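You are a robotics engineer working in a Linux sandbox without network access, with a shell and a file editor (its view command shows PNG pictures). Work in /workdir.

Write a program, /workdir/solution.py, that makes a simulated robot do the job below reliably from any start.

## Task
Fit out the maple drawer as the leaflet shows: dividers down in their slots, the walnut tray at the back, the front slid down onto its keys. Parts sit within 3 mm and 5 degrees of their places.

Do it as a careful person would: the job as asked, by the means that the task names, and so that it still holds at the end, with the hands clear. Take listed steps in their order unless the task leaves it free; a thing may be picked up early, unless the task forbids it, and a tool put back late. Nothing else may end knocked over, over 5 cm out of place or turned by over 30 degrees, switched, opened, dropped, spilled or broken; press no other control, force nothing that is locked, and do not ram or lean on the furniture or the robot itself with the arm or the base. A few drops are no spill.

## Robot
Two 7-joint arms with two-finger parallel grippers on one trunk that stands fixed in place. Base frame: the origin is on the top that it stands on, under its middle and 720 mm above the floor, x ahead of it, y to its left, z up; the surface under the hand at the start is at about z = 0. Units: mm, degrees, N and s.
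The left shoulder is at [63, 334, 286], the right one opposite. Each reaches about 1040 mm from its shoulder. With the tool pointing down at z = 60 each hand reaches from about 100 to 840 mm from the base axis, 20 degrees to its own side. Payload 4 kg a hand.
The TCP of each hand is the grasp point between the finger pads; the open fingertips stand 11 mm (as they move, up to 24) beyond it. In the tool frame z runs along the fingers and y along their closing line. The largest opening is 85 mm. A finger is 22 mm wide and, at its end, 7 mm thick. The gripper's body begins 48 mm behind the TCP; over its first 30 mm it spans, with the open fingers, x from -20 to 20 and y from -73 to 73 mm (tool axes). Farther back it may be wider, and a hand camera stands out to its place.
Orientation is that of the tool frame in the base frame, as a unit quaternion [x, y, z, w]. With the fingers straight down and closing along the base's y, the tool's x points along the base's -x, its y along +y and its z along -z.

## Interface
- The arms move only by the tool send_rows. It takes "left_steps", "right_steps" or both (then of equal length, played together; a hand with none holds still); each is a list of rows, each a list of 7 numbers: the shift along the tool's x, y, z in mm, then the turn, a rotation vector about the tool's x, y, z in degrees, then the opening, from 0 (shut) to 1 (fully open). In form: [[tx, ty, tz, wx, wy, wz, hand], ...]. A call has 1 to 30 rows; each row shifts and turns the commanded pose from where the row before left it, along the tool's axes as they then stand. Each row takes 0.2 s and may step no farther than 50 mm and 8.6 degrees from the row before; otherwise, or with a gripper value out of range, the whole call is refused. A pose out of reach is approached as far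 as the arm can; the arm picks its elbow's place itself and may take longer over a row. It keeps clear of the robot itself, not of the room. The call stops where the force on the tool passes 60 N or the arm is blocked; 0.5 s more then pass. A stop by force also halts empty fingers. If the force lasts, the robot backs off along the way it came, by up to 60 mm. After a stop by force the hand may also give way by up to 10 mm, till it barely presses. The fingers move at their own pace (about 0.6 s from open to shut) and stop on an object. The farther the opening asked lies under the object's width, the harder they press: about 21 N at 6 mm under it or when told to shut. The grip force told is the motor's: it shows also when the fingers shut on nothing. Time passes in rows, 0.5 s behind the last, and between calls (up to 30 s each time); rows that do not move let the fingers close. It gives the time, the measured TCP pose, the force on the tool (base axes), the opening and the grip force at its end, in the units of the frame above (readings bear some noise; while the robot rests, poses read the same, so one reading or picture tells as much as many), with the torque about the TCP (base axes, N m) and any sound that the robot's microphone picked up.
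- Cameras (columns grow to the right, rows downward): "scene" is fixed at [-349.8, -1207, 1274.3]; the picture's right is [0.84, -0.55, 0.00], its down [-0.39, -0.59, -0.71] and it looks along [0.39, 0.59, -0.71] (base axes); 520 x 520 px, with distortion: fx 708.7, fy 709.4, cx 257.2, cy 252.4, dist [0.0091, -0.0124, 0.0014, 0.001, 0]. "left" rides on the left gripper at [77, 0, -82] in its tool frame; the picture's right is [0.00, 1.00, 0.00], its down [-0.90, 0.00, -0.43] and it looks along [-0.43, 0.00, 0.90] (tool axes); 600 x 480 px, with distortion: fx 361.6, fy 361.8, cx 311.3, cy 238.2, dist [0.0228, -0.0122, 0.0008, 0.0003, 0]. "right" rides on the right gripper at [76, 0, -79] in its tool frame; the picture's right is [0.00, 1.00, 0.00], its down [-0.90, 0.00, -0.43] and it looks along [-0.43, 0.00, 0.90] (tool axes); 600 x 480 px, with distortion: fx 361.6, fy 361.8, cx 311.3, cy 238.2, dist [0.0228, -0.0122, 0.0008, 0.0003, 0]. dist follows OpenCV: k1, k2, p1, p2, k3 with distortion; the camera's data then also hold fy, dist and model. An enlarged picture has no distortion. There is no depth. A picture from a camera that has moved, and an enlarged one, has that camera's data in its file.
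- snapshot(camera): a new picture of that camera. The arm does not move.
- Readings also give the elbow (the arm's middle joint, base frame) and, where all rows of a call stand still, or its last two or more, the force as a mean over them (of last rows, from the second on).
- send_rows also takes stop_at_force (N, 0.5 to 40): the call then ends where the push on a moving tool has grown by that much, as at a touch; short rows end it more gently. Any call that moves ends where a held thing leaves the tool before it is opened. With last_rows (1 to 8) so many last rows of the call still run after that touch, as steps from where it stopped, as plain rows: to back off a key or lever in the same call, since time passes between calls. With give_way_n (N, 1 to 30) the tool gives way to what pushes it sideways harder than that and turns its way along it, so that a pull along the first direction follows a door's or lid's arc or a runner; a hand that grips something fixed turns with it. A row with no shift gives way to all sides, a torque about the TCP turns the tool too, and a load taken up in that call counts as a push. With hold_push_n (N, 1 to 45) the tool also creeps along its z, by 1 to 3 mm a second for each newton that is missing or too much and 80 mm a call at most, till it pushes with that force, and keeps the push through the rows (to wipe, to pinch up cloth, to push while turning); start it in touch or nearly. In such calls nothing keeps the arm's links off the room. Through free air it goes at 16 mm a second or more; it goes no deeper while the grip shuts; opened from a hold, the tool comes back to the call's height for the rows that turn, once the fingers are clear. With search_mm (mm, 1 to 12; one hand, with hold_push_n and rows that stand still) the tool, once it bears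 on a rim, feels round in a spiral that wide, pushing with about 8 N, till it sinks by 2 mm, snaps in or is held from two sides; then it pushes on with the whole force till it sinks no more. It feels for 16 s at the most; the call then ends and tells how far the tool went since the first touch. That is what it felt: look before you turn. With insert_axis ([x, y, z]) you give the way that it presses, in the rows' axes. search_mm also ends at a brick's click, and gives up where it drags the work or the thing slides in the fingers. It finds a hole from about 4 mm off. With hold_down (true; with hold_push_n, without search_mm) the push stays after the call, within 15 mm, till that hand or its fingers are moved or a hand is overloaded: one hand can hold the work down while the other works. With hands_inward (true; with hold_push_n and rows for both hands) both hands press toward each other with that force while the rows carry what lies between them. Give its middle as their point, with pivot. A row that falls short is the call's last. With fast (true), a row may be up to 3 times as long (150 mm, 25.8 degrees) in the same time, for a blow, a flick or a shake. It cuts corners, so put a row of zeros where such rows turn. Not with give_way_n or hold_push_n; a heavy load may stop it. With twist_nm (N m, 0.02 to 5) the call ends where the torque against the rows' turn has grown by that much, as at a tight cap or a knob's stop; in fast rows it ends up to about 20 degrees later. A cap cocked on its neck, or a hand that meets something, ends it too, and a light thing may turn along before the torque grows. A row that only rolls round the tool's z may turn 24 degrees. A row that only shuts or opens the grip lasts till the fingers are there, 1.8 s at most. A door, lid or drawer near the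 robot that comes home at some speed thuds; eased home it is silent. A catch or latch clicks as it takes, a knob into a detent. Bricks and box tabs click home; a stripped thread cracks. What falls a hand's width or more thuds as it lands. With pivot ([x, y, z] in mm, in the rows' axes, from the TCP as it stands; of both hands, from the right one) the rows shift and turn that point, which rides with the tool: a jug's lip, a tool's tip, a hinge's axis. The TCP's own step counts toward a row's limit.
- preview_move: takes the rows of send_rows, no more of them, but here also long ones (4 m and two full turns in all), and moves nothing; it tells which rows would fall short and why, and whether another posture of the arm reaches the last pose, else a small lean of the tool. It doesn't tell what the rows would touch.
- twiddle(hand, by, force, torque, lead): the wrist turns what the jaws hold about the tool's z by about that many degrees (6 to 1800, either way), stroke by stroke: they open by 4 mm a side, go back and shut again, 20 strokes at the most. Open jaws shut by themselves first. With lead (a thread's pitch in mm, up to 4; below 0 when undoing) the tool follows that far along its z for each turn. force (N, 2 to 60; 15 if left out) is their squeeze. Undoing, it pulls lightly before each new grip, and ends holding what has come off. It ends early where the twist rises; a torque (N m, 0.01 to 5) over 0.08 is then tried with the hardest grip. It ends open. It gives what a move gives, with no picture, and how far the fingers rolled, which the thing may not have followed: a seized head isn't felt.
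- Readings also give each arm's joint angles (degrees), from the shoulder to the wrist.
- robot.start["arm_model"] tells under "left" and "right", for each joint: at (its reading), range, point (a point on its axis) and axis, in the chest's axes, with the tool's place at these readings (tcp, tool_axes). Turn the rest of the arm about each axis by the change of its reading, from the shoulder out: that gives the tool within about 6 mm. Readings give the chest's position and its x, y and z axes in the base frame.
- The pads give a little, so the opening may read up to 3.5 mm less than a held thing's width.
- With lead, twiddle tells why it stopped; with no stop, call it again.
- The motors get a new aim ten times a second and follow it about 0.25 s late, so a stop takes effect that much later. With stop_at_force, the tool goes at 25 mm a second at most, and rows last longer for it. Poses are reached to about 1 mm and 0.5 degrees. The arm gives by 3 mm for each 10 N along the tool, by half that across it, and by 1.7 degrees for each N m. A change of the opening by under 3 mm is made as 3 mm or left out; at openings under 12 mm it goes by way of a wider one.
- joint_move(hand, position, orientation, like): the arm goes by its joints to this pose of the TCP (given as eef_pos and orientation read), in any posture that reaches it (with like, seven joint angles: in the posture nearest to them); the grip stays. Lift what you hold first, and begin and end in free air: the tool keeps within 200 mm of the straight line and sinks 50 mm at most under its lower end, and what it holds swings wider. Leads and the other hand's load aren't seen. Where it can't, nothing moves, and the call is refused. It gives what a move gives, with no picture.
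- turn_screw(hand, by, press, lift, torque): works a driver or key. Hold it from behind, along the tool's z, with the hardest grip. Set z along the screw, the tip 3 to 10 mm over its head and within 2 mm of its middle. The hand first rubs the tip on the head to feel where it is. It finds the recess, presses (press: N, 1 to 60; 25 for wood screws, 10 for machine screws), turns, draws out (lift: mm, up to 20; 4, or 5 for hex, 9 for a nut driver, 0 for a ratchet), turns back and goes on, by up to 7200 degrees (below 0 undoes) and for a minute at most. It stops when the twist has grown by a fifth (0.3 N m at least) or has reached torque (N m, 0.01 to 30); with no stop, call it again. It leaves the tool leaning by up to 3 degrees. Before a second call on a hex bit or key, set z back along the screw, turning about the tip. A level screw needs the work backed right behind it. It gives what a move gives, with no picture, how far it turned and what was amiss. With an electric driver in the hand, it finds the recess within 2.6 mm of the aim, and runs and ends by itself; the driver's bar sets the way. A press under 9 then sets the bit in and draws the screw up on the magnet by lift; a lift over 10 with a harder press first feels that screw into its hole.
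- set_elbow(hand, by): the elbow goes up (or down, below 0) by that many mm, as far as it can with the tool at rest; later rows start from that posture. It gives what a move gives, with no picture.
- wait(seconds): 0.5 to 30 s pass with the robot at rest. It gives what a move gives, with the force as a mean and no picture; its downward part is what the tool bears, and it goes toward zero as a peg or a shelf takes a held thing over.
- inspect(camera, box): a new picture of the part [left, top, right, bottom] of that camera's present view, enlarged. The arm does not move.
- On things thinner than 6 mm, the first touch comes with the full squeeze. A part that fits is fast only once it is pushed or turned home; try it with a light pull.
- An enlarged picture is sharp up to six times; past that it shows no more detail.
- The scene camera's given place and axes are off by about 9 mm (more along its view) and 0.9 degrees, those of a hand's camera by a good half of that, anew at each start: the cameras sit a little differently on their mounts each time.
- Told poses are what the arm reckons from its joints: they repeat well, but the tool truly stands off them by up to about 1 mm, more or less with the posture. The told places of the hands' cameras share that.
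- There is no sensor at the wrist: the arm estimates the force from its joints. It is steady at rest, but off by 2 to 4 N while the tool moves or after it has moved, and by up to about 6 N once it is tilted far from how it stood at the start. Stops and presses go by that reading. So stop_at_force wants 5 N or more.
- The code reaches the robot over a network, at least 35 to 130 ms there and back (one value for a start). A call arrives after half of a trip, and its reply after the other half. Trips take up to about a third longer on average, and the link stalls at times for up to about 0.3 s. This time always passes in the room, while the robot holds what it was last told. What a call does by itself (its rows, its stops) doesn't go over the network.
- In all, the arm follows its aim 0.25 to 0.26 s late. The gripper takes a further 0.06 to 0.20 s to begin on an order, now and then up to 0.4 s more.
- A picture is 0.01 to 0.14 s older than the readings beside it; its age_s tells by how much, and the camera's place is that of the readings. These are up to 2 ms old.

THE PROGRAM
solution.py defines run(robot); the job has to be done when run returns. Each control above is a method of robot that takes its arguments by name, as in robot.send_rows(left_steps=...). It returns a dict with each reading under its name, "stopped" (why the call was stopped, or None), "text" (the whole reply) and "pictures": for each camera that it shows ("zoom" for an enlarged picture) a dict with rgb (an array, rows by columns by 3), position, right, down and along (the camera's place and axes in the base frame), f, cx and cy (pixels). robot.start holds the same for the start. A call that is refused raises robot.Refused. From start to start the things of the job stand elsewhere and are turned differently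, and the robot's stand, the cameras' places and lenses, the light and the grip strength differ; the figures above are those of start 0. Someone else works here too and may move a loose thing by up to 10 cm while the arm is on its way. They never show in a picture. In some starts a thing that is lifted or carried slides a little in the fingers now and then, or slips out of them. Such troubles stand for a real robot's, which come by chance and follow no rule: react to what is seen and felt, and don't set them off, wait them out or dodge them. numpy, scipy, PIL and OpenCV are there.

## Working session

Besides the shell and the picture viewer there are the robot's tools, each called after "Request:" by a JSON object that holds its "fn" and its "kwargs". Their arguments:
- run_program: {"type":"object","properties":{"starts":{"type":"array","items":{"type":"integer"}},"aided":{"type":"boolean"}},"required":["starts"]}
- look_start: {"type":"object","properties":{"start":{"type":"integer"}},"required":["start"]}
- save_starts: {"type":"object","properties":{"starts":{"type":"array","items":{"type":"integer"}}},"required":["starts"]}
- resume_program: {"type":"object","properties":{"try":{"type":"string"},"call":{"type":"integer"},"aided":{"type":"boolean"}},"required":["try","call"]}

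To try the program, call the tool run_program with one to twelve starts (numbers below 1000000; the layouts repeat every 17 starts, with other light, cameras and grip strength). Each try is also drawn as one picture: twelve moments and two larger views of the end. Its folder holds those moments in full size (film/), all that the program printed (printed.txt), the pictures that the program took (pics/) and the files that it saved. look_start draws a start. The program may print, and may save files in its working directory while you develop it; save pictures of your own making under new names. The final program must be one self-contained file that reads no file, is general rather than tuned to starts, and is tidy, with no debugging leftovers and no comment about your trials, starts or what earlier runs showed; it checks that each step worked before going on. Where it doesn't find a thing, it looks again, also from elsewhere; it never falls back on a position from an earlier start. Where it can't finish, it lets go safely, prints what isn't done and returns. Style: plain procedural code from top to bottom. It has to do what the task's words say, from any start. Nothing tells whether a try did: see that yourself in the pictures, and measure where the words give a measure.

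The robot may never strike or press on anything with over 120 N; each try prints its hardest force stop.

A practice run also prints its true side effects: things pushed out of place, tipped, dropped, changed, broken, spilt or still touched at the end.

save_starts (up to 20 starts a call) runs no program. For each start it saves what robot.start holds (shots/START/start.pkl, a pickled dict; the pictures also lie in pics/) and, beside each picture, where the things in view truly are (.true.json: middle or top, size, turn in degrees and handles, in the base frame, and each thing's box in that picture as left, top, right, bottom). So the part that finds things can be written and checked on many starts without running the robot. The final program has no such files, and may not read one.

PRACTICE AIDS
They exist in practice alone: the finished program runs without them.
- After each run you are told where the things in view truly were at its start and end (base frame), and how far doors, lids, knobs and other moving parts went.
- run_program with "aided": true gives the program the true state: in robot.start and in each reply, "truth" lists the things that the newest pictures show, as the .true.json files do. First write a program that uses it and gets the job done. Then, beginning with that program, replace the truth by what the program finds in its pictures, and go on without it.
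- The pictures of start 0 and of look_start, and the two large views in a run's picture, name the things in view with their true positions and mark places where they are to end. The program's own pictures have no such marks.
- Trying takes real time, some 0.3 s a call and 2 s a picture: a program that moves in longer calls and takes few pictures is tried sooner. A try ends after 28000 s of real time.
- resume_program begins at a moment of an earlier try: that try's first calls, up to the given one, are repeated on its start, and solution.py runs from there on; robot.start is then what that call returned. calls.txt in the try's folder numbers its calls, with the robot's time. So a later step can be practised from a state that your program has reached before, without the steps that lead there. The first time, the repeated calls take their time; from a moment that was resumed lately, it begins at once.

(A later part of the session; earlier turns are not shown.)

```bash
cd /workdir; md5sum solution.py; wc -l solution.py; ls runs | tail -30; ls runs/024_start213
```

```text
ebf41b0d9da13519941be693530efdec  solution.py
1555 solution.py
020_start105
020_start111
021_start1
021_start12
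021_start13
021_start2
021_start5
021_start7
022_start1
022_start12
022_start2
022_start5
023_start11
023_start14
023_start3
023_start4
023_start6
023_start9
024_start204
024_start205
024_start206
024_start207
024_start208
024_start209
024_start210
024_start211
024_start212
024_start213
024_start214
024_start215
calls.txt
film
film.png
pics
printed.txt
solution.py
```

```bash
cd /workdir; for s in 204 205 206 207 208 209 210 211 212 213 214 215; do echo "== $s"; cat runs/024_start$s/printed.txt; wc -l runs/024_start$s/calls.txt; done; grep -n -i -E "stop|slip|thud|left the" runs/024_start213/calls.txt | head -40; head -5 runs/024_start213/calls.txt
```

```text
== 204
421 runs/024_start204/calls.txt
== 205
392 runs/024_start205/calls.txt
== 206
413 runs/024_start206/calls.txt
== 207
412 runs/024_start207/calls.txt
== 208
412 runs/024_start208/calls.txt
== 209
404 runs/024_start209/calls.txt
== 210
396 runs/024_start210/calls.txt
== 211
452 runs/024_start211/calls.txt
== 212
440 runs/024_start212/calls.txt
== 213
503 runs/024_start213/calls.txt
== 214
421 runs/024_start214/calls.txt
== 215
480 runs/024_start215/calls.txt
1 3.7 s joint_move
2 6.5 s joint_move
3 13.0 s send_rows
4 16.6 s send_rows
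5 19.4 s joint_move
```

View /workdir/runs/024_start213/film.png

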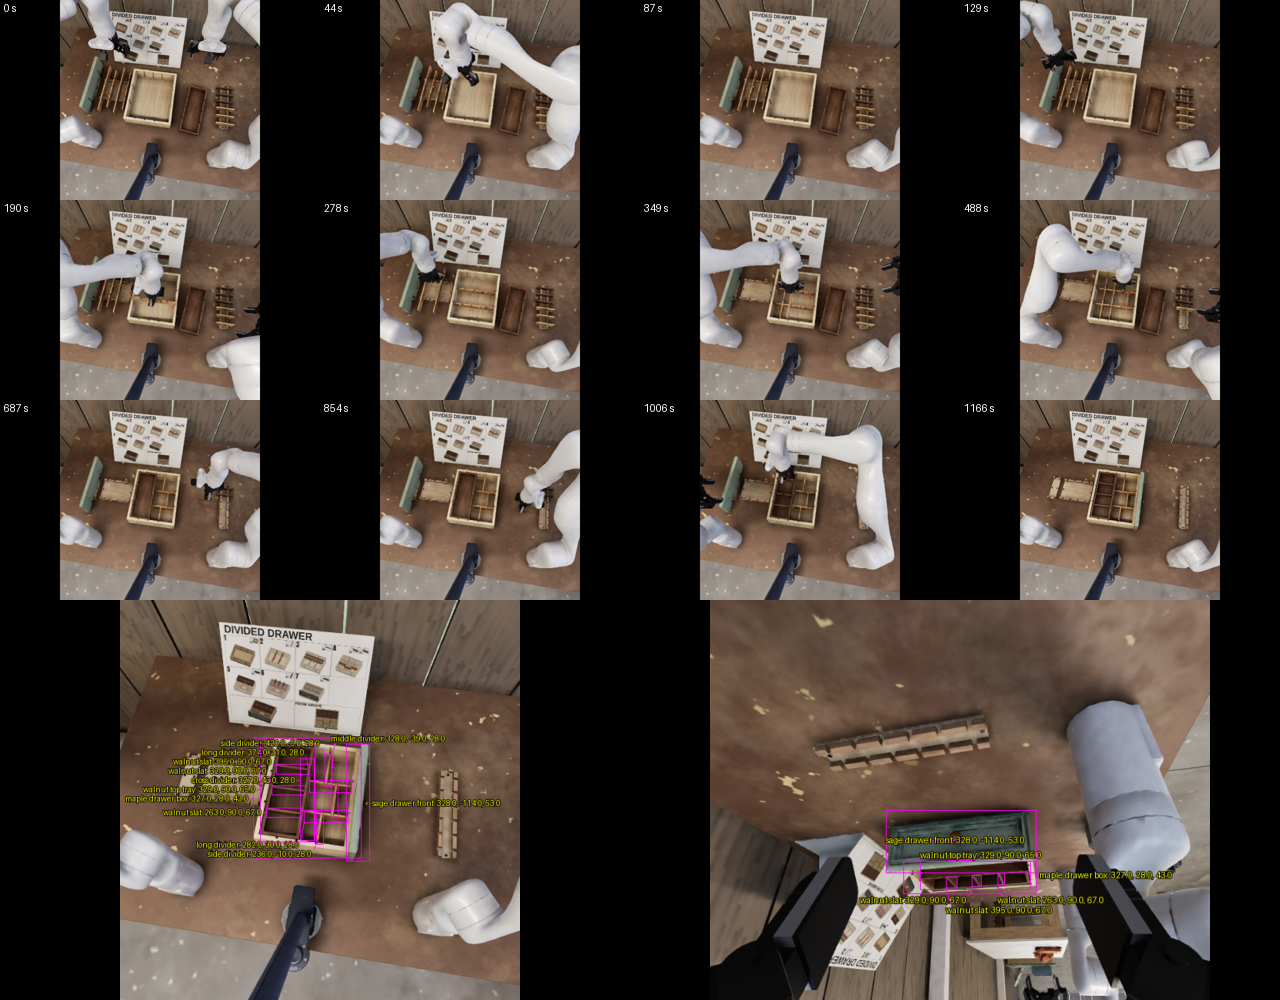

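```bash
cd /workdir; cat runs/024_start213/calls.txt | awk '{printf "%s:%s:%s  ", $1,$2,$4} NR%8==0{print ""}' | sed -n 30,64p; ls runs/024_start213/pics | grep png | tr '\n' ' '; ls runs/024_start213/film
```

```text
233:528.6:inspect  234:531.7:send_rows  235:531.8:inspect  236:533.0:send_rows  237:534.8:send_rows  238:534.8:snapshot  239:541.5:send_rows  240:548.1:send_rows  
241:554.6:send_rows  242:559.2:send_rows  243:560.3:send_rows  244:561.5:send_rows  245:562.8:send_rows  246:562.8:snapshot  247:564.4:send_rows  248:564.5:snapshot  
249:570.3:send_rows  250:574.1:joint_move  251:575.2:send_rows  252:580.0:send_rows  253:580.0:snapshot  254:581.1:send_rows  255:584.5:send_rows  256:585.8:send_rows  
257:587.5:send_rows  258:591.7:send_rows  259:591.8:snapshot  260:595.2:send_rows  261:595.2:inspect  262:598.4:send_rows  263:598.4:inspect  264:599.8:send_rows  
265:601.5:send_rows  266:601.5:snapshot  267:608.1:send_rows  268:612.1:send_rows  269:613.2:send_rows  270:614.4:send_rows  271:616.1:send_rows  272:616.1:snapshot  
273:617.7:send_rows  274:617.8:snapshot  275:623.9:send_rows  276:627.0:joint_move  277:628.2:send_rows  278:635.4:send_rows  279:636.4:send_rows  280:637.8:send_rows  
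281:641.5:joint_move  282:643.1:send_rows  283:643.1:snapshot  284:644.1:send_rows  285:647.5:send_rows  286:649.2:send_rows  287:651.0:send_rows  288:653.4:send_rows  
289:654.5:send_rows  290:655.7:send_rows  291:662.3:send_rows  292:662.3:snapshot  293:666.5:send_rows  294:666.5:snapshot  295:669.4:send_rows  296:669.4:snapshot  
297:673.8:send_rows  298:673.9:snapshot  299:687.1:send_rows  300:687.1:snapshot  301:688.1:send_rows  302:691.7:send_rows  303:692.7:send_rows  304:694.5:send_rows  
305:695.6:send_rows  306:702.2:send_rows  307:702.3:snapshot  308:706.5:send_rows  309:706.5:snapshot  310:709.1:send_rows  311:709.2:snapshot  312:713.6:send_rows  
313:713.6:snapshot  314:726.0:send_rows  315:726.0:snapshot  316:727.0:send_rows  317:730.4:send_rows  318:731.7:send_rows  319:733.5:send_rows  320:734.8:send_rows  
321:741.4:send_rows  322:741.4:snapshot  323:745.9:send_rows  324:746.0:snapshot  325:748.6:send_rows  326:748.6:snapshot  327:753.0:send_rows  328:753.1:snapshot  
329:766.0:send_rows  330:766.0:snapshot  331:767.0:send_rows  332:770.4:send_rows  333:771.7:send_rows  334:773.5:send_rows  335:774.6:send_rows  336:781.2:send_rows  
337:781.2:snapshot  338:785.4:send_rows  339:785.5:snapshot  340:788.1:send_rows  341:788.1:snapshot  342:792.5:send_rows  343:792.5:snapshot  344:804.7:send_rows  
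345:804.7:snapshot  346:805.8:send_rows  347:809.1:send_rows  348:810.4:send_rows  349:812.2:send_rows  350:813.4:send_rows  351:819.9:send_rows  352:820.0:snapshot  
353:824.4:send_rows  354:824.4:snapshot  355:827.0:send_rows  356:827.1:snapshot  357:831.5:send_rows  358:831.5:snapshot  359:848.1:send_rows  360:849.4:send_rows  
361:849.5:snapshot  362:850.5:send_rows  363:853.8:send_rows  364:855.0:send_rows  365:856.5:send_rows  366:862.6:send_rows  367:863.6:send_rows  368:867.2:joint_move  
369:868.5:send_rows  370:868.5:inspect  371:873.9:send_rows  372:874.0:snapshot  373:876.8:send_rows  374:876.9:snapshot  375:877.9:send_rows  376:881.2:send_rows  
377:882.4:send_rows  378:883.8:send_rows  379:885.0:send_rows  380:890.2:send_rows  381:892.9:joint_move  382:894.1:send_rows  383:898.3:send_rows  384:898.4:snapshot  
385:902.7:send_rows  386:902.7:inspect  387:906.4:send_rows  388:906.6:inspect  389:907.8:send_rows  390:909.8:send_rows  391:909.8:snapshot  392:916.5:send_rows  
393:919.2:send_rows  394:920.8:send_rows  395:922.0:send_rows  396:923.3:send_rows  397:923.3:snapshot  398:924.9:send_rows  399:925.0:snapshot  400:932.8:send_rows  
401:934.0:send_rows  402:940.7:send_rows  403:942.0:send_rows  404:942.1:snapshot  405:943.1:send_rows  406:946.6:send_rows  407:947.8:send_rows  408:949.5:send_rows  
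409:954.9:send_rows  410:955.0:snapshot  411:958.8:send_rows  412:958.8:inspect  413:962.9:send_rows  414:963.0:inspect  415:964.0:send_rows  416:965.9:send_rows  
417:966.0:snapshot  418:972.6:send_rows  419:975.4:send_rows  420:976.5:send_rows  421:977.7:send_rows  422:979.0:send_rows  423:979.1:snapshot  424:980.6:send_rows  
425:980.7:snapshot  426:985.1:send_rows  427:989.0:send_rows  428:989.1:snapshot  429:990.1:send_rows  430:993.5:send_rows  431:994.6:send_rows  432:996.3:send_rows  
433:1001.7:send_rows  434:1001.8:snapshot  435:1006.2:send_rows  436:1006.2:inspect  437:1010.5:send_rows  438:1010.5:inspect  439:1011.5:send_rows  440:1013.5:send_rows  
441:1013.5:snapshot  442:1020.2:send_rows  443:1023.0:send_rows  444:1024.5:send_rows  445:1025.7:send_rows  446:1027.0:send_rows  447:1027.1:snapshot  448:1028.7:send_rows  
449:1028.7:snapshot  450:1036.2:send_rows  451:1037.2:send_rows  452:1041.7:send_rows  453:1041.8:snapshot  454:1042.8:send_rows  455:1046.4:send_rows  456:1047.5:send_rows  
457:1049.4:send_rows  458:1051.7:send_rows  459:1052.9:send_rows  460:1054.2:send_rows  461:1060.0:send_rows  462:1060.0:snapshot  463:1064.4:send_rows  464:1064.5:snapshot  
465:1067.1:send_rows  466:1067.1:snapshot  467:1071.5:send_rows  468:1071.6:snapshot  469:1090.0:send_rows  470:1090.0:snapshot  471:1091.1:send_rows  472:1094.4:send_rows  
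473:1095.6:send_rows  474:1097.3:send_rows  475:1103.5:send_rows  476:1104.8:send_rows  477:1108.7:joint_move  478:1110.3:send_rows  479:1110.3:snapshot  480:1113.1:send_rows  
481:1113.2:inspect  482:1116.3:send_rows  483:1116.3:inspect  484:1118.9:send_rows  485:1121.2:send_rows  486:1121.2:snapshot  487:1128.0:send_rows  488:1134.5:send_rows  
489:1135.7:send_rows  490:1136.8:send_rows  491:1138.1:send_rows  492:1138.9:send_rows  493:1142.0:send_rows  494:1143.4:send_rows  495:1145.1:send_rows  496:1145.1:snapshot  
497:1146.7:send_rows  498:1146.8:snapshot  499:1154.2:send_rows  500:1157.6:send_rows  501:1161.4:joint_move  502:1162.5:send_rows  503:1165.7:send_rows  000_left.png 000_right.png 000_scene.png 013_right.png 015_right.png 018_right.png 020_right.png 023_right.png 026_right.png 029_right.png 032_right.png 034_right.png 037_right.png 040_right.png 042_right.png 051_left.png 053_left.png 056_left.png 058_left.png 061_left.png 064_left.png 066_left.png 069_left.png 071_left.png 074_left.png 076_left.png 078_left.png 081_left.png 090_left.png 093_left.png 100_left.png 102_zoom.png 104_zoom.png 108_left.png 116_left.png 118_left.png 122_left.png 129_left.png 131_zoom.png 134_zoom.png 137_left.png 145_left.png 147_left.png 151_left.png 157_left.png 159_zoom.png 162_zoom.png 165_left.png 174_left.png 176_left.png 180_left.png 186_left.png 189_zoom.png 191_zoom.png 194_left.png 203_left.png 205_left.png 209_left.png 215_left.png 217_zoom.png 220_zoom.png 223_left.png 231_left.png 233_left.png 236_left.png 243_left.png 245_zoom.png 247_zoom.png 250_left.png 259_left.png 261_left.png 265_right.png 272_right.png 274_zoom.png 276_zoom.png 279_right.png 288_right.png 290_right.png 296_left.png 302_left.png 304_zoom.png 306_zoom.png 309_left.png 316_left.png 318_left.png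 327_right.png 337_right.png 339_right.png 341_right.png 343_right.png 346_right.png 353_right.png 355_right.png 357_right.png 359_right.png 362_right.png 369_right.png 371_right.png 373_right.png 375_right.png 378_right.png 385_right.png 387_right.png 389_right.png 391_right.png 393_right.png 401_right.png 403_right.png 405_right.png 407_right.png 410_right.png 420_zoom.png 422_left.png 424_left.png 434_left.png 437_zoom.png 439_zoom.png 442_left.png 448_left.png 450_left.png 455_right.png 462_right.png 464_zoom.png 466_zoom.png 469_right.png 475_right.png 477_right.png 480_right.png 486_right.png 489_zoom.png 491_zoom.png 494_right.png 500_right.png 502_right.png 506_left.png 516_left.png 518_left.png 520_left.png 522_left.png 524_left.png 533_left.png 535_zoom.png 538_zoom.png 541_left.png 551_left.png 553_left.png 00_0s.png
01_44s.png
02_87s.png
03_129s.png
04_190s.png
05_278s.png
06_349s.png
07_488s.png
08_687s.png
09_854s.png
10_1006s.png
11_1166s.png
```

```bash
cd /workdir; cat src/c_motion.py; cat src/e_taking.py
```

```text
# ---------------------------------------------------------------- moving

def tip(opening):
    """How far the fingertips stand beyond the TCP."""
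    return 24.7 - (opening - 10.7) ** 2 / 405


def gripper_outline(opening):
    """Points on the outside of the gripper, its camera and the wrist, in the tool's frame."""
    half, end = opening / 2, tip(opening)
    edge = np.array([(11, half, end), (11, half + 7, end), (11, half + 7, end - 5.5), (11, half + 13.5, end - 6.5),
                     (11, half + 13.5, end - 37.5), (14, half + 29, end - 43), (14, half + 30.5, end - 47),
                     (14, 62 + half / 4, -63), (38, 45, -110), (45, 45, -220)])
    edge = np.vstack([np.linspace(a, b, 2 + int(min(8, norm(b - a) / 4))) for a, b in zip(edge, edge[1:])])
    points = [edge * [x, y, 1] for x in (-1, -0.5, 0, 0.5, 1) for y in (-1, 1)]
    camera = [(x, y, -60) for x in np.linspace(50, 100, 6) for y in np.linspace(-45, 45, 10)]
    return np.vstack(points + [camera])


def gripper_blocks(opening):
    """The blocks that the gripper and the wrist fill, in the tool's frame; the camera's is the last."""
    half, end = opening / 2, tip(opening)
    blocks = [((-38, -45, -160), (38, 45, -48)), ((-48, -48, -330), (48, 48, -160))]
    for reach, inner, outer, back, ahead in ((11.5, half - 0.8, half + 14, end - 39, end + 1),
                                             (16, half - 1, half + 36, end - 64, end - 37),
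                                             (20, 0, 65 + half / 4, -85, end - 62)):
        blocks += [((-reach, inner, back), (reach, outer, ahead)), ((-reach, -outer, back), (reach, -inner, ahead))]
    return np.array(blocks + [((38, -45, -130), (100, 45, -60))], float)


def new_hand(name, side):
    """A hand's pose is the one last commanded; mount is how its camera really sits."""
    return SimpleNamespace(name=name, side=side, shoulder=np.array([60.0, side * 330, 286]), parent=None,
                           pose=np.eye(4), opening=85, mount=np.eye(4), offsets=[np.zeros(6)], parked=False)


def place_of(thing):
    """A thing's pose is given in the frame of its parent: the hand or the part that bears it, if any."""
    return thing.pose if thing.parent is None else place_of(thing.parent) @ thing.pose


def put(thing, place):
    thing.pose = place if thing.parent is None else inv(place_of(thing.parent)) @ place


def obstacles(job, *but):
    return [(t.shape.blocks, place_of(t)) for t in job.things if not t.lost and all(t is not b for b in but)]


def load_of(job, hand):
    """The corners of what a hand carries, in the tool's frame."""
    return [corner for t in job.things if t.parent is hand for corner in carry(t.pose, corners_of(t.shape.blocks))]


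def outline_of(job, hand):
    return np.vstack(load_of(job, hand) + [gripper_outline(hand.opening)])


def told(job, hand, name):
    return job.reply[f'{hand.name}_{name}']


def told_pose(job, hand):
    return frame(Rotation.from_quat(told(job, hand, 'orientation')).as_matrix(), told(job, hand, 'eef_pos'))


def measured(job, hand):
    """The hand's last reading, less the steady offset between readings and the camera's told place."""
    pose, offset = told_pose(job, hand), np.mean(hand.offsets[-6:], 0)
    return frame(shift(0, 0, 0, *offset[3:])[:3, :3] @ pose[:3, :3], pose[:3, 3] + offset[:3])


def between(start, end, step=48.0):
    """Poses on the straight way from start to end, a row apart, without the start."""
    spin = numbers(inv(start) @ end)[3:]
    way = end[:3, 3] - start[:3, 3]
    count = int(max(1, np.ceil(norm(way) / step), np.ceil(norm(spin) / 8.4)))
    return [frame(start[:3, :3] @ shift(0, 0, 0, *(spin * k / count))[:3, :3], start[:3, 3] + way * k / count)
            for k in range(1, count + 1)]


def follow(job, hand, poses, step=48.0, **options):
    """Send the hand through the poses. Tells whether it went all the way."""
    poses = [pose for a, b in zip([hand.pose] + poses, poses) for pose in between(a, b, step)]
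    hand.parked = False
    for first in range(0, len(poses), 30):
        chain = [hand.pose] + poses[first:first + 30]
        rows = [[*map(float, numbers(inv(a) @ b)), hand.opening / 85] for a, b in zip(chain, chain[1:])]
        job.reply = job.robot.send_rows(**{hand.name + '_steps': rows}, **options)
        hand.pose = chain[-1]
        if job.reply['stopped'] or 'out of reach' in job.reply['text']:
            log('STOP', (job.reply['stopped'] or '')[:75], [l[:150] for l in job.reply['text'].split('\n') if 'reach' in l or 'meet' in l]) #dev
            hand.pose = measured(job, hand)
            return False
    return True


def move(job, hand, target, step=48.0, rest=0, **options):
    return follow(job, hand, [target] * (1 + rest), step, **options)


def set_fingers(job, hand, opening):
    hand.opening = opening
    move(job, hand, hand.pose, rest=1)


def bearing(hand, spot):
    way = spot - hand.shoulder
    return np.degrees(np.arctan2(way[1], way[0]))


def posture(hand, pose):
    """The arm at this pose with its elbow up: wrist from shoulder, joint angles, wrist bend and turn."""
    wrist = pose[:3, 3] - 309.5 * pose[:3, 2] - hand.shoulder
    span = min(max(norm(wrist), 120), 734)
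    swing = np.arctan2(wrist[1], wrist[0])
    upper = np.arctan2(norm(wrist[:2]), wrist[2]) - np.arccos((421 ** 2 + span ** 2 - 314 ** 2) / (842 * span))
    elbow = np.arccos((span ** 2 - 421 ** 2 - 314 ** 2) / (842 * 314))
    tool = Rotation.from_euler('ZY', [swing, upper + elbow]).as_matrix().T @ pose[:3, :3]
    roll, turn = np.arctan2(tool[1, 2], tool[0, 2]), np.arctan2(-tool[2, 1], tool[2, 0])
    bend = np.arctan2(norm(tool[:2, 2]), tool[2, 2])
    joints = np.degrees([-hand.side * swing, upper, 0, elbow, hand.side * roll, bend, hand.side * turn])
    return SimpleNamespace(wrist=wrist, joints=joints, bend=joints[5], turn=abs(joints[6]))


def strain(hand, pose):
    """Zero where the arm is at ease; grows as the pose nears or passes the ends of its joints."""
    arm = posture(hand, pose)
    excess = [256 - norm(arm.wrist), norm(arm.wrist) - 715, 150 - norm(arm.wrist[:2]), 140 - arm.wrist[2] - 286,
              2 * (arm.bend - 110), 12 * (arm.bend - 116), 15 - arm.bend, (arm.turn - 145) / 4, 3 * (arm.turn - 166),
              3 * (170 - norm(pose[:2, 3] - hand.other.shoulder[:2]))]
    return sum(value for value in excess if value > 0)


def easiest(hand, poses):
    return min(poses, key=lambda pose: strain(hand, pose) + posture(hand, pose).turn / 100)


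def within_reach(hand, pose):
    """The pose, moved level toward the shoulder or away from it as far as the arm needs."""
    wrist, out = posture(hand, pose).wrist, (pose[:3, 3] - hand.shoulder)[:2]
    out = out / norm(out)
    ahead = wrist[:2] @ out
    near, far = np.sqrt(np.maximum(np.array([266, 718]) ** 2 - wrist @ wrist + ahead ** 2, 160 ** 2))
    return shift(*(out * (np.clip(ahead, near, far) - ahead))) @ pose


def heading(pose):
    """How far a hand is turned about the upright, whatever its lean."""
    return np.degrees(np.arctan2(-pose[1, 0] - pose[0, 1], pose[1, 1] - pose[0, 0]))


def route(job, hand, target, spin, power):
    """Poses to the target: up, across above all things, and down. A high power rights the hand on the way."""
    start, load = hand.pose, load_of(job, hand)
    standing = [t for t in job.things if not t.lost and t.parent is not hand and t.parent is not hand.other]
    tops = [carry(place_of(t), corners_of(t.shape.blocks))[:, 2].max() for t in standing]
    safe = max(tops + [85 if load else 135]) + 15
    points = outline_of(job, hand)
    ends = [shift(z=max(0, safe - carry(pose, points)[:, 2].min())) @ pose for pose in (start, target)]
    leans = [numbers(shift(rz=-heading(pose)) @ pose @ DOWN)[3:] for pose in ends]
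    way = ends[1][:3, 3] - ends[0][:3, 3]
    count = max(norm(way) / (30 if load else 45), np.hypot(spin, power * norm(leans[1] - leans[0])) / 7.5)
    poses = []
    for part in np.linspace(0, 1, int(count) + 2):
        lean = leans[0] * (1 - part) ** power + leans[1] * part ** power
        pose = shift(*(ends[0][:3, 3] + way * part), rz=heading(start) + spin * part) @ shift(0, 0, 0, *lean) @ DOWN
        placed = carry(pose, points)
        pose[2, 3] += max(0, safe - placed[:, 2].min())
        if load and np.ptp(load, axis=0).max() > 200 and abs(spin) + norm(way) > 60:
            pose[0, 3] = np.clip(pose[0, 3], 290, 400)
        poses.append(within_reach(hand, pose))
    return [within_reach(hand, ends[0])] + poses + [within_reach(hand, ends[1]), target]


def unwind(job, hand):
    """Bring the elbow back up and the shoulder back round if they have drifted. Tells whether it set about it."""
    drift = told(job, hand, 'joint angles') - posture(hand, hand.pose).joints
    if np.abs(drift[[0, 2]]).max() < 45 or job.reply['stopped']:
        return False
    # A move by the joints may swing and sink, so it is made high above all things.
    rise = 245 - carry(hand.pose, outline_of(job, hand))[:, 2].min()
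    if rise <= 0 or move(job, hand, within_reach(hand, shift(z=rise) @ hand.pose), rest=1):
        try:
            job.reply = job.robot.joint_move(hand=hand.name, position=told(job, hand, 'eef_pos'),
                                             orientation=told(job, hand, 'orientation'),
                                             like=posture(hand, hand.pose).joints.tolist())
        except job.robot.Refused:
            return True
        log('unwind', round(rise), told(job, hand, 'joint angles'), numbers(inv(hand.pose) @ measured(job, hand)), job.reply['stopped']) #dev
        hand.pose = measured(job, hand)
    return not job.reply['stopped']


def toil(job, hand, poses):
    """What a route costs the arm. The wrist's last joint can't turn on past its end."""
    turns = [told(job, hand, 'joint angles')[6]] + [posture(hand, pose).joints[6] for pose in poses]
    wound = np.abs(np.unwrap(turns, period=360)[len(turns) // 2:]).max()
    return len(poses) + sum(strain(hand, pose) for pose in poses) + 2 * max(0, wound - 175)


def travel(job, hand, target):
    """Go to a pose by the way that suits the wrist best. Tells whether the hand got there."""
    for _ in range(2):
        spin = wrap(heading(target) - heading(hand.pose))
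        routes = [route(job, hand, target, turn, power)
                  for turn in (spin, spin - np.copysign(360, spin)) for power in (1, 3)]
        arrived = follow(job, hand, min(routes, key=lambda poses: toil(job, hand, poses)) + [target] * 2)
        log('travel', hand.name, target[:3, 3].round(), round(heading(target)), arrived, told(job, hand, 'joint angles')) #dev
        if not unwind(job, hand):
            return arrived and not job.reply['stopped']
        if arrived:
            return move(job, hand, target, rest=2)
    return False


def tool_pose(x, y, z, yaw, pitch=0.0):
    """Fingers down; at yaw 180 the camera is on the far side of the hand."""
    return shift(x, y, z, rz=yaw) @ DOWN @ shift(ry=pitch)


def view_pose(spot, yaw, distance, pitch=0.0):
    """The hand's pose that has the spot a little above the middle of its picture."""
    pose = tool_pose(0, 0, 0, yaw, pitch)
    pose[:3, 3] = spot - carry(pose @ MOUNT, distance * np.array([0, -0.15, 0.99]))
    return pose


def park(job, hand):
    """Take a hand to the side, from where its camera sees aslant what is carried over the box."""
    if not hand.parked:
        box, y = job.box.pose, hand.side * 570
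        poses = [tool_pose(x, y, 290, np.degrees(np.arctan2(box[1, 3] - y, box[0, 3] - x)), -32)
                 for x in range(200, 501, 50)]
        costs = [abs((heading(pose) - yaw_of(box)) % 90 - 45) + 3 * strain(hand, pose) for pose in poses]
        if not load_of(job, hand):
            hand.opening = 85
        travel(job, hand, poses[np.argmin(costs)])
        hand.parked = True


def look(job, hand, spot=None, span=0):
    """A view from the hand's camera where it stands; if a spot is given, of so many mm about it."""
    if spot is None:
        view = make_view(job.robot.snapshot(camera=hand.name)['pictures'][hand.name])
    else:
        seen = carry(inv(hand.pose @ MOUNT), spot)
        size = np.array([1, 0.8]) * np.clip(360 * span / seen[2], 110, 600)
        corner = np.clip(360 * seen[:2] / seen[2] + [300, 240] - size / 2, 0, [600, 480] - size)
        box = np.r_[corner, corner + size].astype(int).tolist()
        view = make_view(job.robot.inspect(camera=hand.name, box=box)['pictures']['zoom'])
    reading = told_pose(job, hand)
    hand.offsets.append(np.r_[view.hand[:3, 3] - reading[:3, 3], numbers(view.hand @ inv(reading))[3:]])
    hand.pose = view.hand
    view.blockers = [(gripper_blocks(told(job, hand, 'opening'))[:-1], hand.pose),
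                     (gripper_blocks(told(job, hand.other, 'opening')), hand.other.pose)]
    view.told, view.eye = view.eye, view.eye @ hand.mount
    note(view, hand) #dev
    return view


# ---------------------------------------------------------------- taking a part

def holds(thing):
    """Where the fingers can take a part: a pose on it (z inward, y across), the width there, offsets, depths."""
    length, width, height = thing.shape.size
    offsets = np.arange(8, length / 2 - 9, 8 if length < 100 else 16)
    offsets = np.r_[0, offsets, -offsets]
    if thing.kind == 'tray':
        return [(shift(y=y) @ DOWN, 8, offsets, range(10, 22, 2)) for y in (-48, 48)]
    if thing.kind == 'front':
        found = [(shift(0, -32, -52.5, rx=-90) @ shift(rz=turn), 22, [0], (14, 10)) for turn in range(0, 180, 30)]
        edge, width, depths = shift(y=-3), 22, (14, 22, 30)
    else:
        found = [(shift(0, 3 * side, -height / 2, rx=90 * side), height, offsets, (3.5, 5, 10)) for side in (-1, 1)]
        edge, depths = np.eye(4), range(10, 22, 2)
    return found + [(edge @ DOWN, width, offsets, depths), (edge @ shift(z=-height), width, offsets, depths[::2])] + [
        (edge @ shift(end * length / 2, 0, -height / 2, ry=-90 * end), width, [0], depths[::2]) for end in (-1, 1)]


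def grips(thing):
    """Ways to take a part as it lies, the best first. Only a grip on its top, near the middle, is fit to seat it."""
    place, found = thing.pose if thing.parent is None else np.eye(4), []
    leans = {lean: shift(ry=lean) for lean in range(-60, 61, 5)}
    for hold, width, offsets, depths in holds(thing):
        _, across, inward = -(place @ hold)[2, :3]
        slope = -np.degrees(np.arctan2(across, inward)) if inward > -0.5 and abs(across) > 0.05 else 0
        for roll, lean, turn in product({0, *np.clip([slope / 2, slope], -35, 35)}, leans, (np.eye(4), HALF_TURN)):
            slant, finish = shift(rx=roll), turn @ leans[lean] @ shift(z=-tip(width))
            tilt = np.degrees(np.arccos(np.clip(-(place @ hold @ slant @ finish)[2, 2], -1, 1)))
            if tilt > 70 or (abs(lean) > 25 and tilt > abs(lean) - 1):
                continue
            for offset, depth in product(offsets, depths):
                at, sunk = hold @ frame(np.eye(3), [offset, 0, 0]), frame(np.eye(3), [0, 0, depth]) @ finish
< truncated lines 297-316 >
...00
    return effort + 5 * max(0, 3 - room) if room > 0.5 else np.inf


def choose_grip(job, hands, thing, parent, seats, every=1):
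    """The hand and the grip that reach a part with ease and have room; None if there is none."""
    place = place_of(thing)
    others = obstacles(job) + job.racks + [TABLE, LEAFLET]
    if thing.parent is hands[0].other:
        others.append((gripper_blocks(told(job, thing.parent, 'opening')) + [[-2], [2]], thing.parent.pose))
    best, least = None, 150
    for option, hand in product(grips(thing)[::every], hands):
        pose = place @ option.reach
        total = option.cost + 6 * (hand.parked and not hand.other.parked)
        if option.cost > least:
            break
        total += 15 * sum(norm(pose - failed) < 9 for failed in job.failed)
        near = shift(*(110 * way_back(pose))) @ pose
        effort = strain(hand, pose) + max(strain(hand, near), strain(hand, shift(z=max(0, 185 - near[2, 3])) @ near))
        total += effort
        if total > least or (effort > 30 and thing.tumbled):
            continue
        outline = carry(pose, gripper_outline(option.opening))
        room = clearance(outline, others)
        if room < 0.5 or min(clearance(outline + gap * way_back(pose), others) for gap in (10, 25, 50)) < 0.5:
            continue
        total += 5 * max(0, 3 - room)
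        if option.fit and total < least:
            total += min(60, *(seat_cost(job, hand, thing, option.grip, option.width, parent, seat) for seat in seats))
        if total < least:
            best, least = SimpleNamespace(hand=hand, **vars(option)), total
            best.note = f'room {room:.1f} turn {posture(hand, pose).turn:.0f}' #dev
    if best: log('grip', thing.kind, best.hand.name, 'fit' if best.fit else 'UNFIT', f'{best.cost:.0f}/{least:.0f} w {best.width}', numbers(DOWN @ best.grip @ shift(z=tip(best.width))).round(), best.note) #dev
    return best


def holding(job, hand, thing):
    """Whether the part is still between the fingers. If not, it is lost, and the hand rises."""
    if thing.parent is hand and told(job, hand, 'opening') < 2.5:
        log('DROPPED', thing.kind, hand.pose[:3, 3]) #dev
        let_go(job, hand, thing, 12)
        thing.lost = True
    return thing.parent is hand


def let_go(job, hand, thing, opening):
    """Open the fingers and draw them off the part."""
    if thing.parent is hand:
        thing.pose, thing.parent = place_of(thing), None
    set_fingers(job, hand, opening)
    move(job, hand, shift(*(45 * way_back(hand.pose))) @ hand.pose, 15)


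def pick(job, thing, plan):
    """Come near, look once more, feel the way down and shut the fingers. Tells whether they hold the part."""
    hand = plan.hand
    hand.opening = plan.opening
    pose = place_of(thing) @ plan.reach
    job.failed.append(pose)
    if not travel(job, hand, shift(*(110 * way_back(pose))) @ pose):
        return False
    axes = np.abs(place_of(thing)[:3, :3].T @ pose[:3, :3])
    doubt = np.r_[axes @ [0.7, 2, 0.3], axes @ [0.1, 0.05, 0.5]]
    if refit(job, [look(job, hand)], thing, 1.3 * doubt, doubt) < GOOD_SCORE - 0.07:
        return False
    pose = place_of(thing) @ plan.reach
    move(job, hand, shift(*(60 * way_back(pose))) @ pose)
    move(job, hand, pose, 5, 2, stop_at_force=10)
    if norm(measured(job, hand)[:3, 3] - pose[:3, 3]) < 4:
        set_fingers(job, hand, 0)
        log('closed', told(job, hand, 'opening'), told(job, hand, 'grip_force'), numbers(inv(pose) @ measured(job, hand)), told(job, hand, 'ft_force')) #dev
        if -3.5 < told(job, hand, 'opening') - plan.width < (3.5 if thing.parent is None else 10):
            missed = numbers(inv(measured(job, hand)) @ pose) * [1, 0, 1, 0, 1, 0]
            thing.parent, thing.pose, thing.width = hand, shift(*missed) @ inv(plan.grip), plan.width
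            job.failed.pop()
            return True
    let_go(job, hand, thing, plan.opening)
    return False


def lift(job, hand, thing):
    """Raise a part off what bears it, setting it level if it nearly is."""
    place = place_of(thing)
    corners = corners_of(thing.shape.blocks)
    aim = level(place) if place[2, 2] > 0.9 and abs(place[2, 1]) < 0.1 else place
    rise = 25 + (carry(place, corners) - carry(aim, corners))[:, 2].max()
    free = move(job, hand, shift(z=rise) @ aim @ inv(thing.pose), 5, stop_at_force=22)
    if holding(job, hand, thing) and not free:
        job.failed.append(hand.pose)
        let_go(job, hand, thing, thing.width + 9)
    return thing.parent is hand


def level_ways(lengths, step=30):
    return [length * np.array([np.cos(a), np.sin(a), 0]) for length in lengths for a in np.radians(range(0, 360, step))]


def better_way(job, thing, parent, seats):
    """The shift that takes a part clear of walls, to where a hand can take it."""
    place, middle = thing.pose, middle_of(thing)
    points = carry(place, thing.shape.points[::2] * [1, 1 - 6 / thing.shape.size[1], 1])
    walls = [(block[None], pose) for blocks, pose in obstacles(job, thing) + job.racks + [LEAFLET, TRUNK]
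             for block in blocks if block[1, 2] + pose[2, 3] > points[:, 2].min() + 1]
    overlaps = [max(0, -clearance(points, [wall])) for wall in walls]
    walls = [(block + [[overlap], [-overlap]], pose) for (block, pose), overlap in zip(walls, overlaps)]

    def cost(way):
        rooms = [clearance(points + share * way, walls) for share in np.linspace(1, 0, 1 + int(norm(way) / 12), False)]
        reach = min(strain(hand, tool_pose(*middle + way, bearing(hand, middle + way) + 180)) for hand in job.hands)
        again = sum(norm(shift(*middle + way) - failed) < 15 for failed in job.failed)
        return reach + norm(way) / 20 + 30 * again - min(50, rooms[0]) - 60 * min(0, min(rooms) + 1)

    def has_grip(way):
        thing.pose = shift(*way) @ place
        return choose_grip(job, job.hands, thing, parent, seats, 13) is not None

    ways = sorted(level_ways((15, 35)) + level_ways((70, 115, 165), 15), key=cost)
    limit = cost(ways[0]) + 60
    ways = [way for way in ways if cost(way) < limit]
    way = next(filter(has_grip, ways), min(ways, key=lambda way: cost(way) - norm(way) / 4))
    thing.pose = place
    job.failed.append(shift(*middle + way))
    return way


def nudge(job, thing, way):
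    """Press the shut fingertips on a part that they can't get round, and slide it. It lags a little behind them."""
    length, _, height = thing.shape.size
    others = obstacles(job, thing) + job.racks + [LEAFLET]
    stroke, middle, up = 1.3 * way, middle_of(thing), thing.pose[2, :3] + 1e-9
    inside = np.array([(x * length, 0, z * height) for x in (0, -0.25, 0.25) for z in (0, -0.3, 0.3)])
    inside += np.outer(((np.sign(up) * thing.shape.size / 2 - inside) / up).min(1), up)
    hand, outline, poses = free_hand(job, middle), gripper_outline(0), []
    for lean, yaw in product((0, 15, 30, 45), range(0, 360, 30)):
        turn = shift(rz=bearing(hand, middle)) @ shift(ry=lean) @ tool_pose(0, 0, 0, yaw)
        points = carry(turn, outline)
        lowest = points[points[:, 2] < points[:, 2].min() + 0.5].mean(0)
        poses += [shift(*spot - lowest) @ turn for spot in carry(thing.pose, inside - [0, 0, height / 2])]

    def effort(pose):
        path = [shift(*share * stroke) @ pose for share in (0, 0.33, 0.67, 1)]
        crowding = sum(max(0, 2 - clearance(carry(step, outline), others)) for step in path)
        return (norm(pose[:3, 3] - middle + 0.15 * stroke) / 5 + 30 * pose[2, 2] + posture(hand, pose).turn / 50
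                + strain(hand, path[0]) + strain(hand, path[-1]) + 4 * crowding)

    pose = min(poses, key=effort)
    log('hold: nudge', way, round(effort(pose)), pose[2, 2]) #dev
    hand.opening, thing.lost = 0, True
    if travel(job, hand, shift(z=110) @ pose) and move(job, hand, shift(z=25) @ pose):
        if not move(job, hand, shift(z=-6) @ pose, 4, stop_at_force=8):
            heavy = thing.kind in ('front', 'tray')
            move(job, hand, shift(z=-2 - 4 * heavy) @ hand.pose, rest=1)
            move(job, hand, shift(*stroke) @ hand.pose, 5, stop_at_force=15 + 12 * heavy)
        log('nudged', (hand.pose - pose)[:3, 3], told(job, hand, 'ft_force')) #dev
        move(job, hand, shift(z=80) @ hand.pose, 15)
        thing.pose = shift(*way) @ thing.pose


def set_down(job, hand, thing):
    """Put what the hand holds on the freest spot of the table, to be looked for and taken anew."""
    points = np.vstack([carry(thing.pose, thing.shape.points[::3]), gripper_outline(thing.width + 9)[::3]])
    others = obstacles(job, thing) + job.racks + [LEAFLET, TRUNK]
    poses = [tool_pose(x, y, points[:, 2].max(), yaw)
             for x in range(150, 551, 50) for y in range(-450, 451, 50) for yaw in range(0, 360, 30)]
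    pose = min(poses, key=lambda pose: strain(hand, pose) - 3 * min(50, clearance(carry(pose, points), others)))
    log('hold: set down', numbers(pose)) #dev
    park(job, hand.other)
    if travel(job, hand, shift(z=25) @ pose):
        move(job, hand, shift(z=-5) @ pose, 4, stop_at_force=8)
    if holding(job, hand, thing):
        let_go(job, hand, thing, thing.width + 9)
    thing.lost, job.jams, job.bias = True, 0, 0


def side_views(job, hand, thing, parent):
    """Two views of a part that the other hand holds, each set right by the looks of the parent under it."""
    place, spot = place_of(thing), middle_of(thing) - [0, 0, 20]
    guess, others = place_of(parent), obstacles(job, parent)
    poses = [view_pose(spot, *way) for way in product(range(0, 360, 10), (480, 560), (-30, -42))]
    sights = np.array([spot - (pose @ MOUNT)[:3, 3] for pose in poses]) * [1, 1, 0]
    sights /= norm(sights, axis=1, keepdims=True)
    costs = [strain(hand, pose) + posture(hand, pose).turn / 20 + max(0, 200 - hand.side * (pose[1, 3] - spot[1]))
             + max(0, abs(pose[0, 3] - 350) - 190) for pose in poses] - 50 * np.abs(sights @ place[:3, 1])
    views = []
    for _ in range(2):
        best = costs.argmin()
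        costs += 100 * np.maximum(0, sights @ sights[best] - 0.6)
        travel(job, hand, poses[best])
        view = look(job, hand, spot, max(320, thing.shape.size[0] + 70))
        watched(job, view, hand.other, thing) #dev
        seen, score = settle([view], parent.shape, guess, (3, 3, 3, 0, 0, 0.3), others, 1500)
        seen = refine([view], parent.shape, seen, (2, 2, 2, 0.05, 0.05, 0.2), others, guess)
        log('anchor', round(score, 2), (seen - guess)[:3, 3], sights[best] @ place[:3, :3]) #dev
        view.eye = guess @ inv(seen) @ view.eye
        if score > GOOD_SCORE - 0.07:
            views.append(view)
    return views


def watch(job, hand, thing, parent):
    """See how a part hangs over its parent, for it may have slid in the fingers. Tells whether it was found."""
    views, others = side_views(job, hand.other, thing, parent), obstacles(job, thing)
    place, pads = place_of(thing), hand.pose @ shift(z=tip(thing.width) - 10)
    spread = np.array([5, 1, 12, 6 * (thing.kind == 'tray'), 8, 0.3])
    starts = [(place, 0.15), (place, 0.4)] + [(pads @ shift(ry=turn) @ inv(pads) @ place, 1)
                                              for turn in (range(-60, 61, 12) if job.jams else (0, -12, 12))]
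    pose, score = max((settle(views, thing.shape, start, spread * share, others, 1500) for start, share in starts),
                      key=lambda entry: entry[1])
    if score < GOOD_SCORE - 0.07:
        return False
    pose = refine(views, thing.shape, pose, np.maximum(spread / 4, [0, 1, 0, 0, 0, 0.2]), others)
    ways = flips(thing.shape)[::{'tray': 4, 'slat': 4, 'front': 2}.get(thing.kind, 1)]
    scores = [score_of(views, thing.shape, pose @ way, others) for way in ways]
    log('SLIDE', round(score, 2), numbers(inv(place) @ pose), np.round(scores, 2)); [show(view, [(thing.shape, pose, others)], 'obs') for view in views] #dev
    if thing.tumbled and max(scores) > scores[0] + 0.03:
        pose = pose @ ways[np.argmax(scores)]
    put(thing, pose)
    return True


def hold_out(job, thing):
    """Bring a held part to where the other hand can take it. Gives that hand's pose on it, if it has room."""
    giver, taker = thing.parent, thing.parent.other
    blocks = [(gripper_blocks(thing.width), inv(thing.pose))]
    grip = next((way.grip for way in grips(thing)
                 if clearance(carry(way.grip, gripper_outline(way.opening)), blocks) > 6), None)
    if grip is None:
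        return None

    def effort(place):
        first, second = place @ inv(thing.pose), place @ grip
        wrists = [pose[:3, 3] - 310 * pose[:3, 2] for pose in (first, second)]
        return (strain(giver, first) + min(strain(taker, pose) + strain(taker, pose @ shift(z=-150))
                                           for pose in (second, second @ HALF_TURN))
                + max(0, 400 - giver.side * (wrists[0][1] - wrists[1][1])) / 10
                + sum(max(0, wrist[0] - 480) for wrist in wrists) / 5
                + 20 * max(first[2, 2], second[2, 2]) + abs(place[2, 0]) * thing.shape.size[0] / 10)

    turns = Rotation.random(2500, random_state=job.jams).as_matrix()
    place = min((frame(turn, [370, 0, 220]) @ shift(z=thing.shape.size[2] / 2) for turn in turns), key=effort)
    log('hold out', effort(place), numbers(place), numbers(DOWN @ grip)) #dev
    if not travel(job, giver, place @ inv(thing.pose)):
        return None
    return easiest(taker, [place @ grip @ turn @ shift(z=-150) for turn in (np.eye(4), HALF_TURN)])


def hand_over(job, thing, parent, seats):
    """Pass a part to the other hand, which takes it by its top. It may have swung about the fingers."""
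    giver, taker, width = thing.parent, thing.parent.other, thing.width
    near = hold_out(job, thing)
    job.jams += 1
    if not holding(job, giver, thing) or near is None:
        return
    views = [look(job, taker, middle_of(thing), 450)]
    travel(job, taker, near)
    views.append(look(job, taker))
    pivot = shift(*carry(inv(thing.pose), [0, 0, tip(width) - 8]))
    swing = (30, 10, 15) if thing.kind == 'front' else 5 + 20 * np.abs(thing.pose[1, :3]) + [10, 0, 0]
    pose, score = settle(views, group_shape([(thing.shape, inv(pivot))]), place_of(thing) @ pivot, (4, 4, 4, *swing),
                         obstacles(job, thing), 5000)
    log('swing', round(score, 2), numbers(inv(place_of(thing) @ pivot) @ pose)) #dev
    if score > GOOD_SCORE - 0.07:
        put(thing, pose @ inv(pivot))
        refit(job, views, thing, (2, 2, 2, 4, 2, 2), (3, 3, 3, 5, 3, 3))
    true_held(job, views[-1], thing) #dev
    plan = choose_grip(job, [taker], thing, parent, seats)
    if plan and pick(job, thing, plan):
        let_go(job, giver, thing, width + 12)
        park(job, giver)
        holding(job, taker, thing)
        job.jams -= plan.fit
    else:
        park(job, taker)
        set_fingers(job, giver, 0)
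        holding(job, giver, thing)
```

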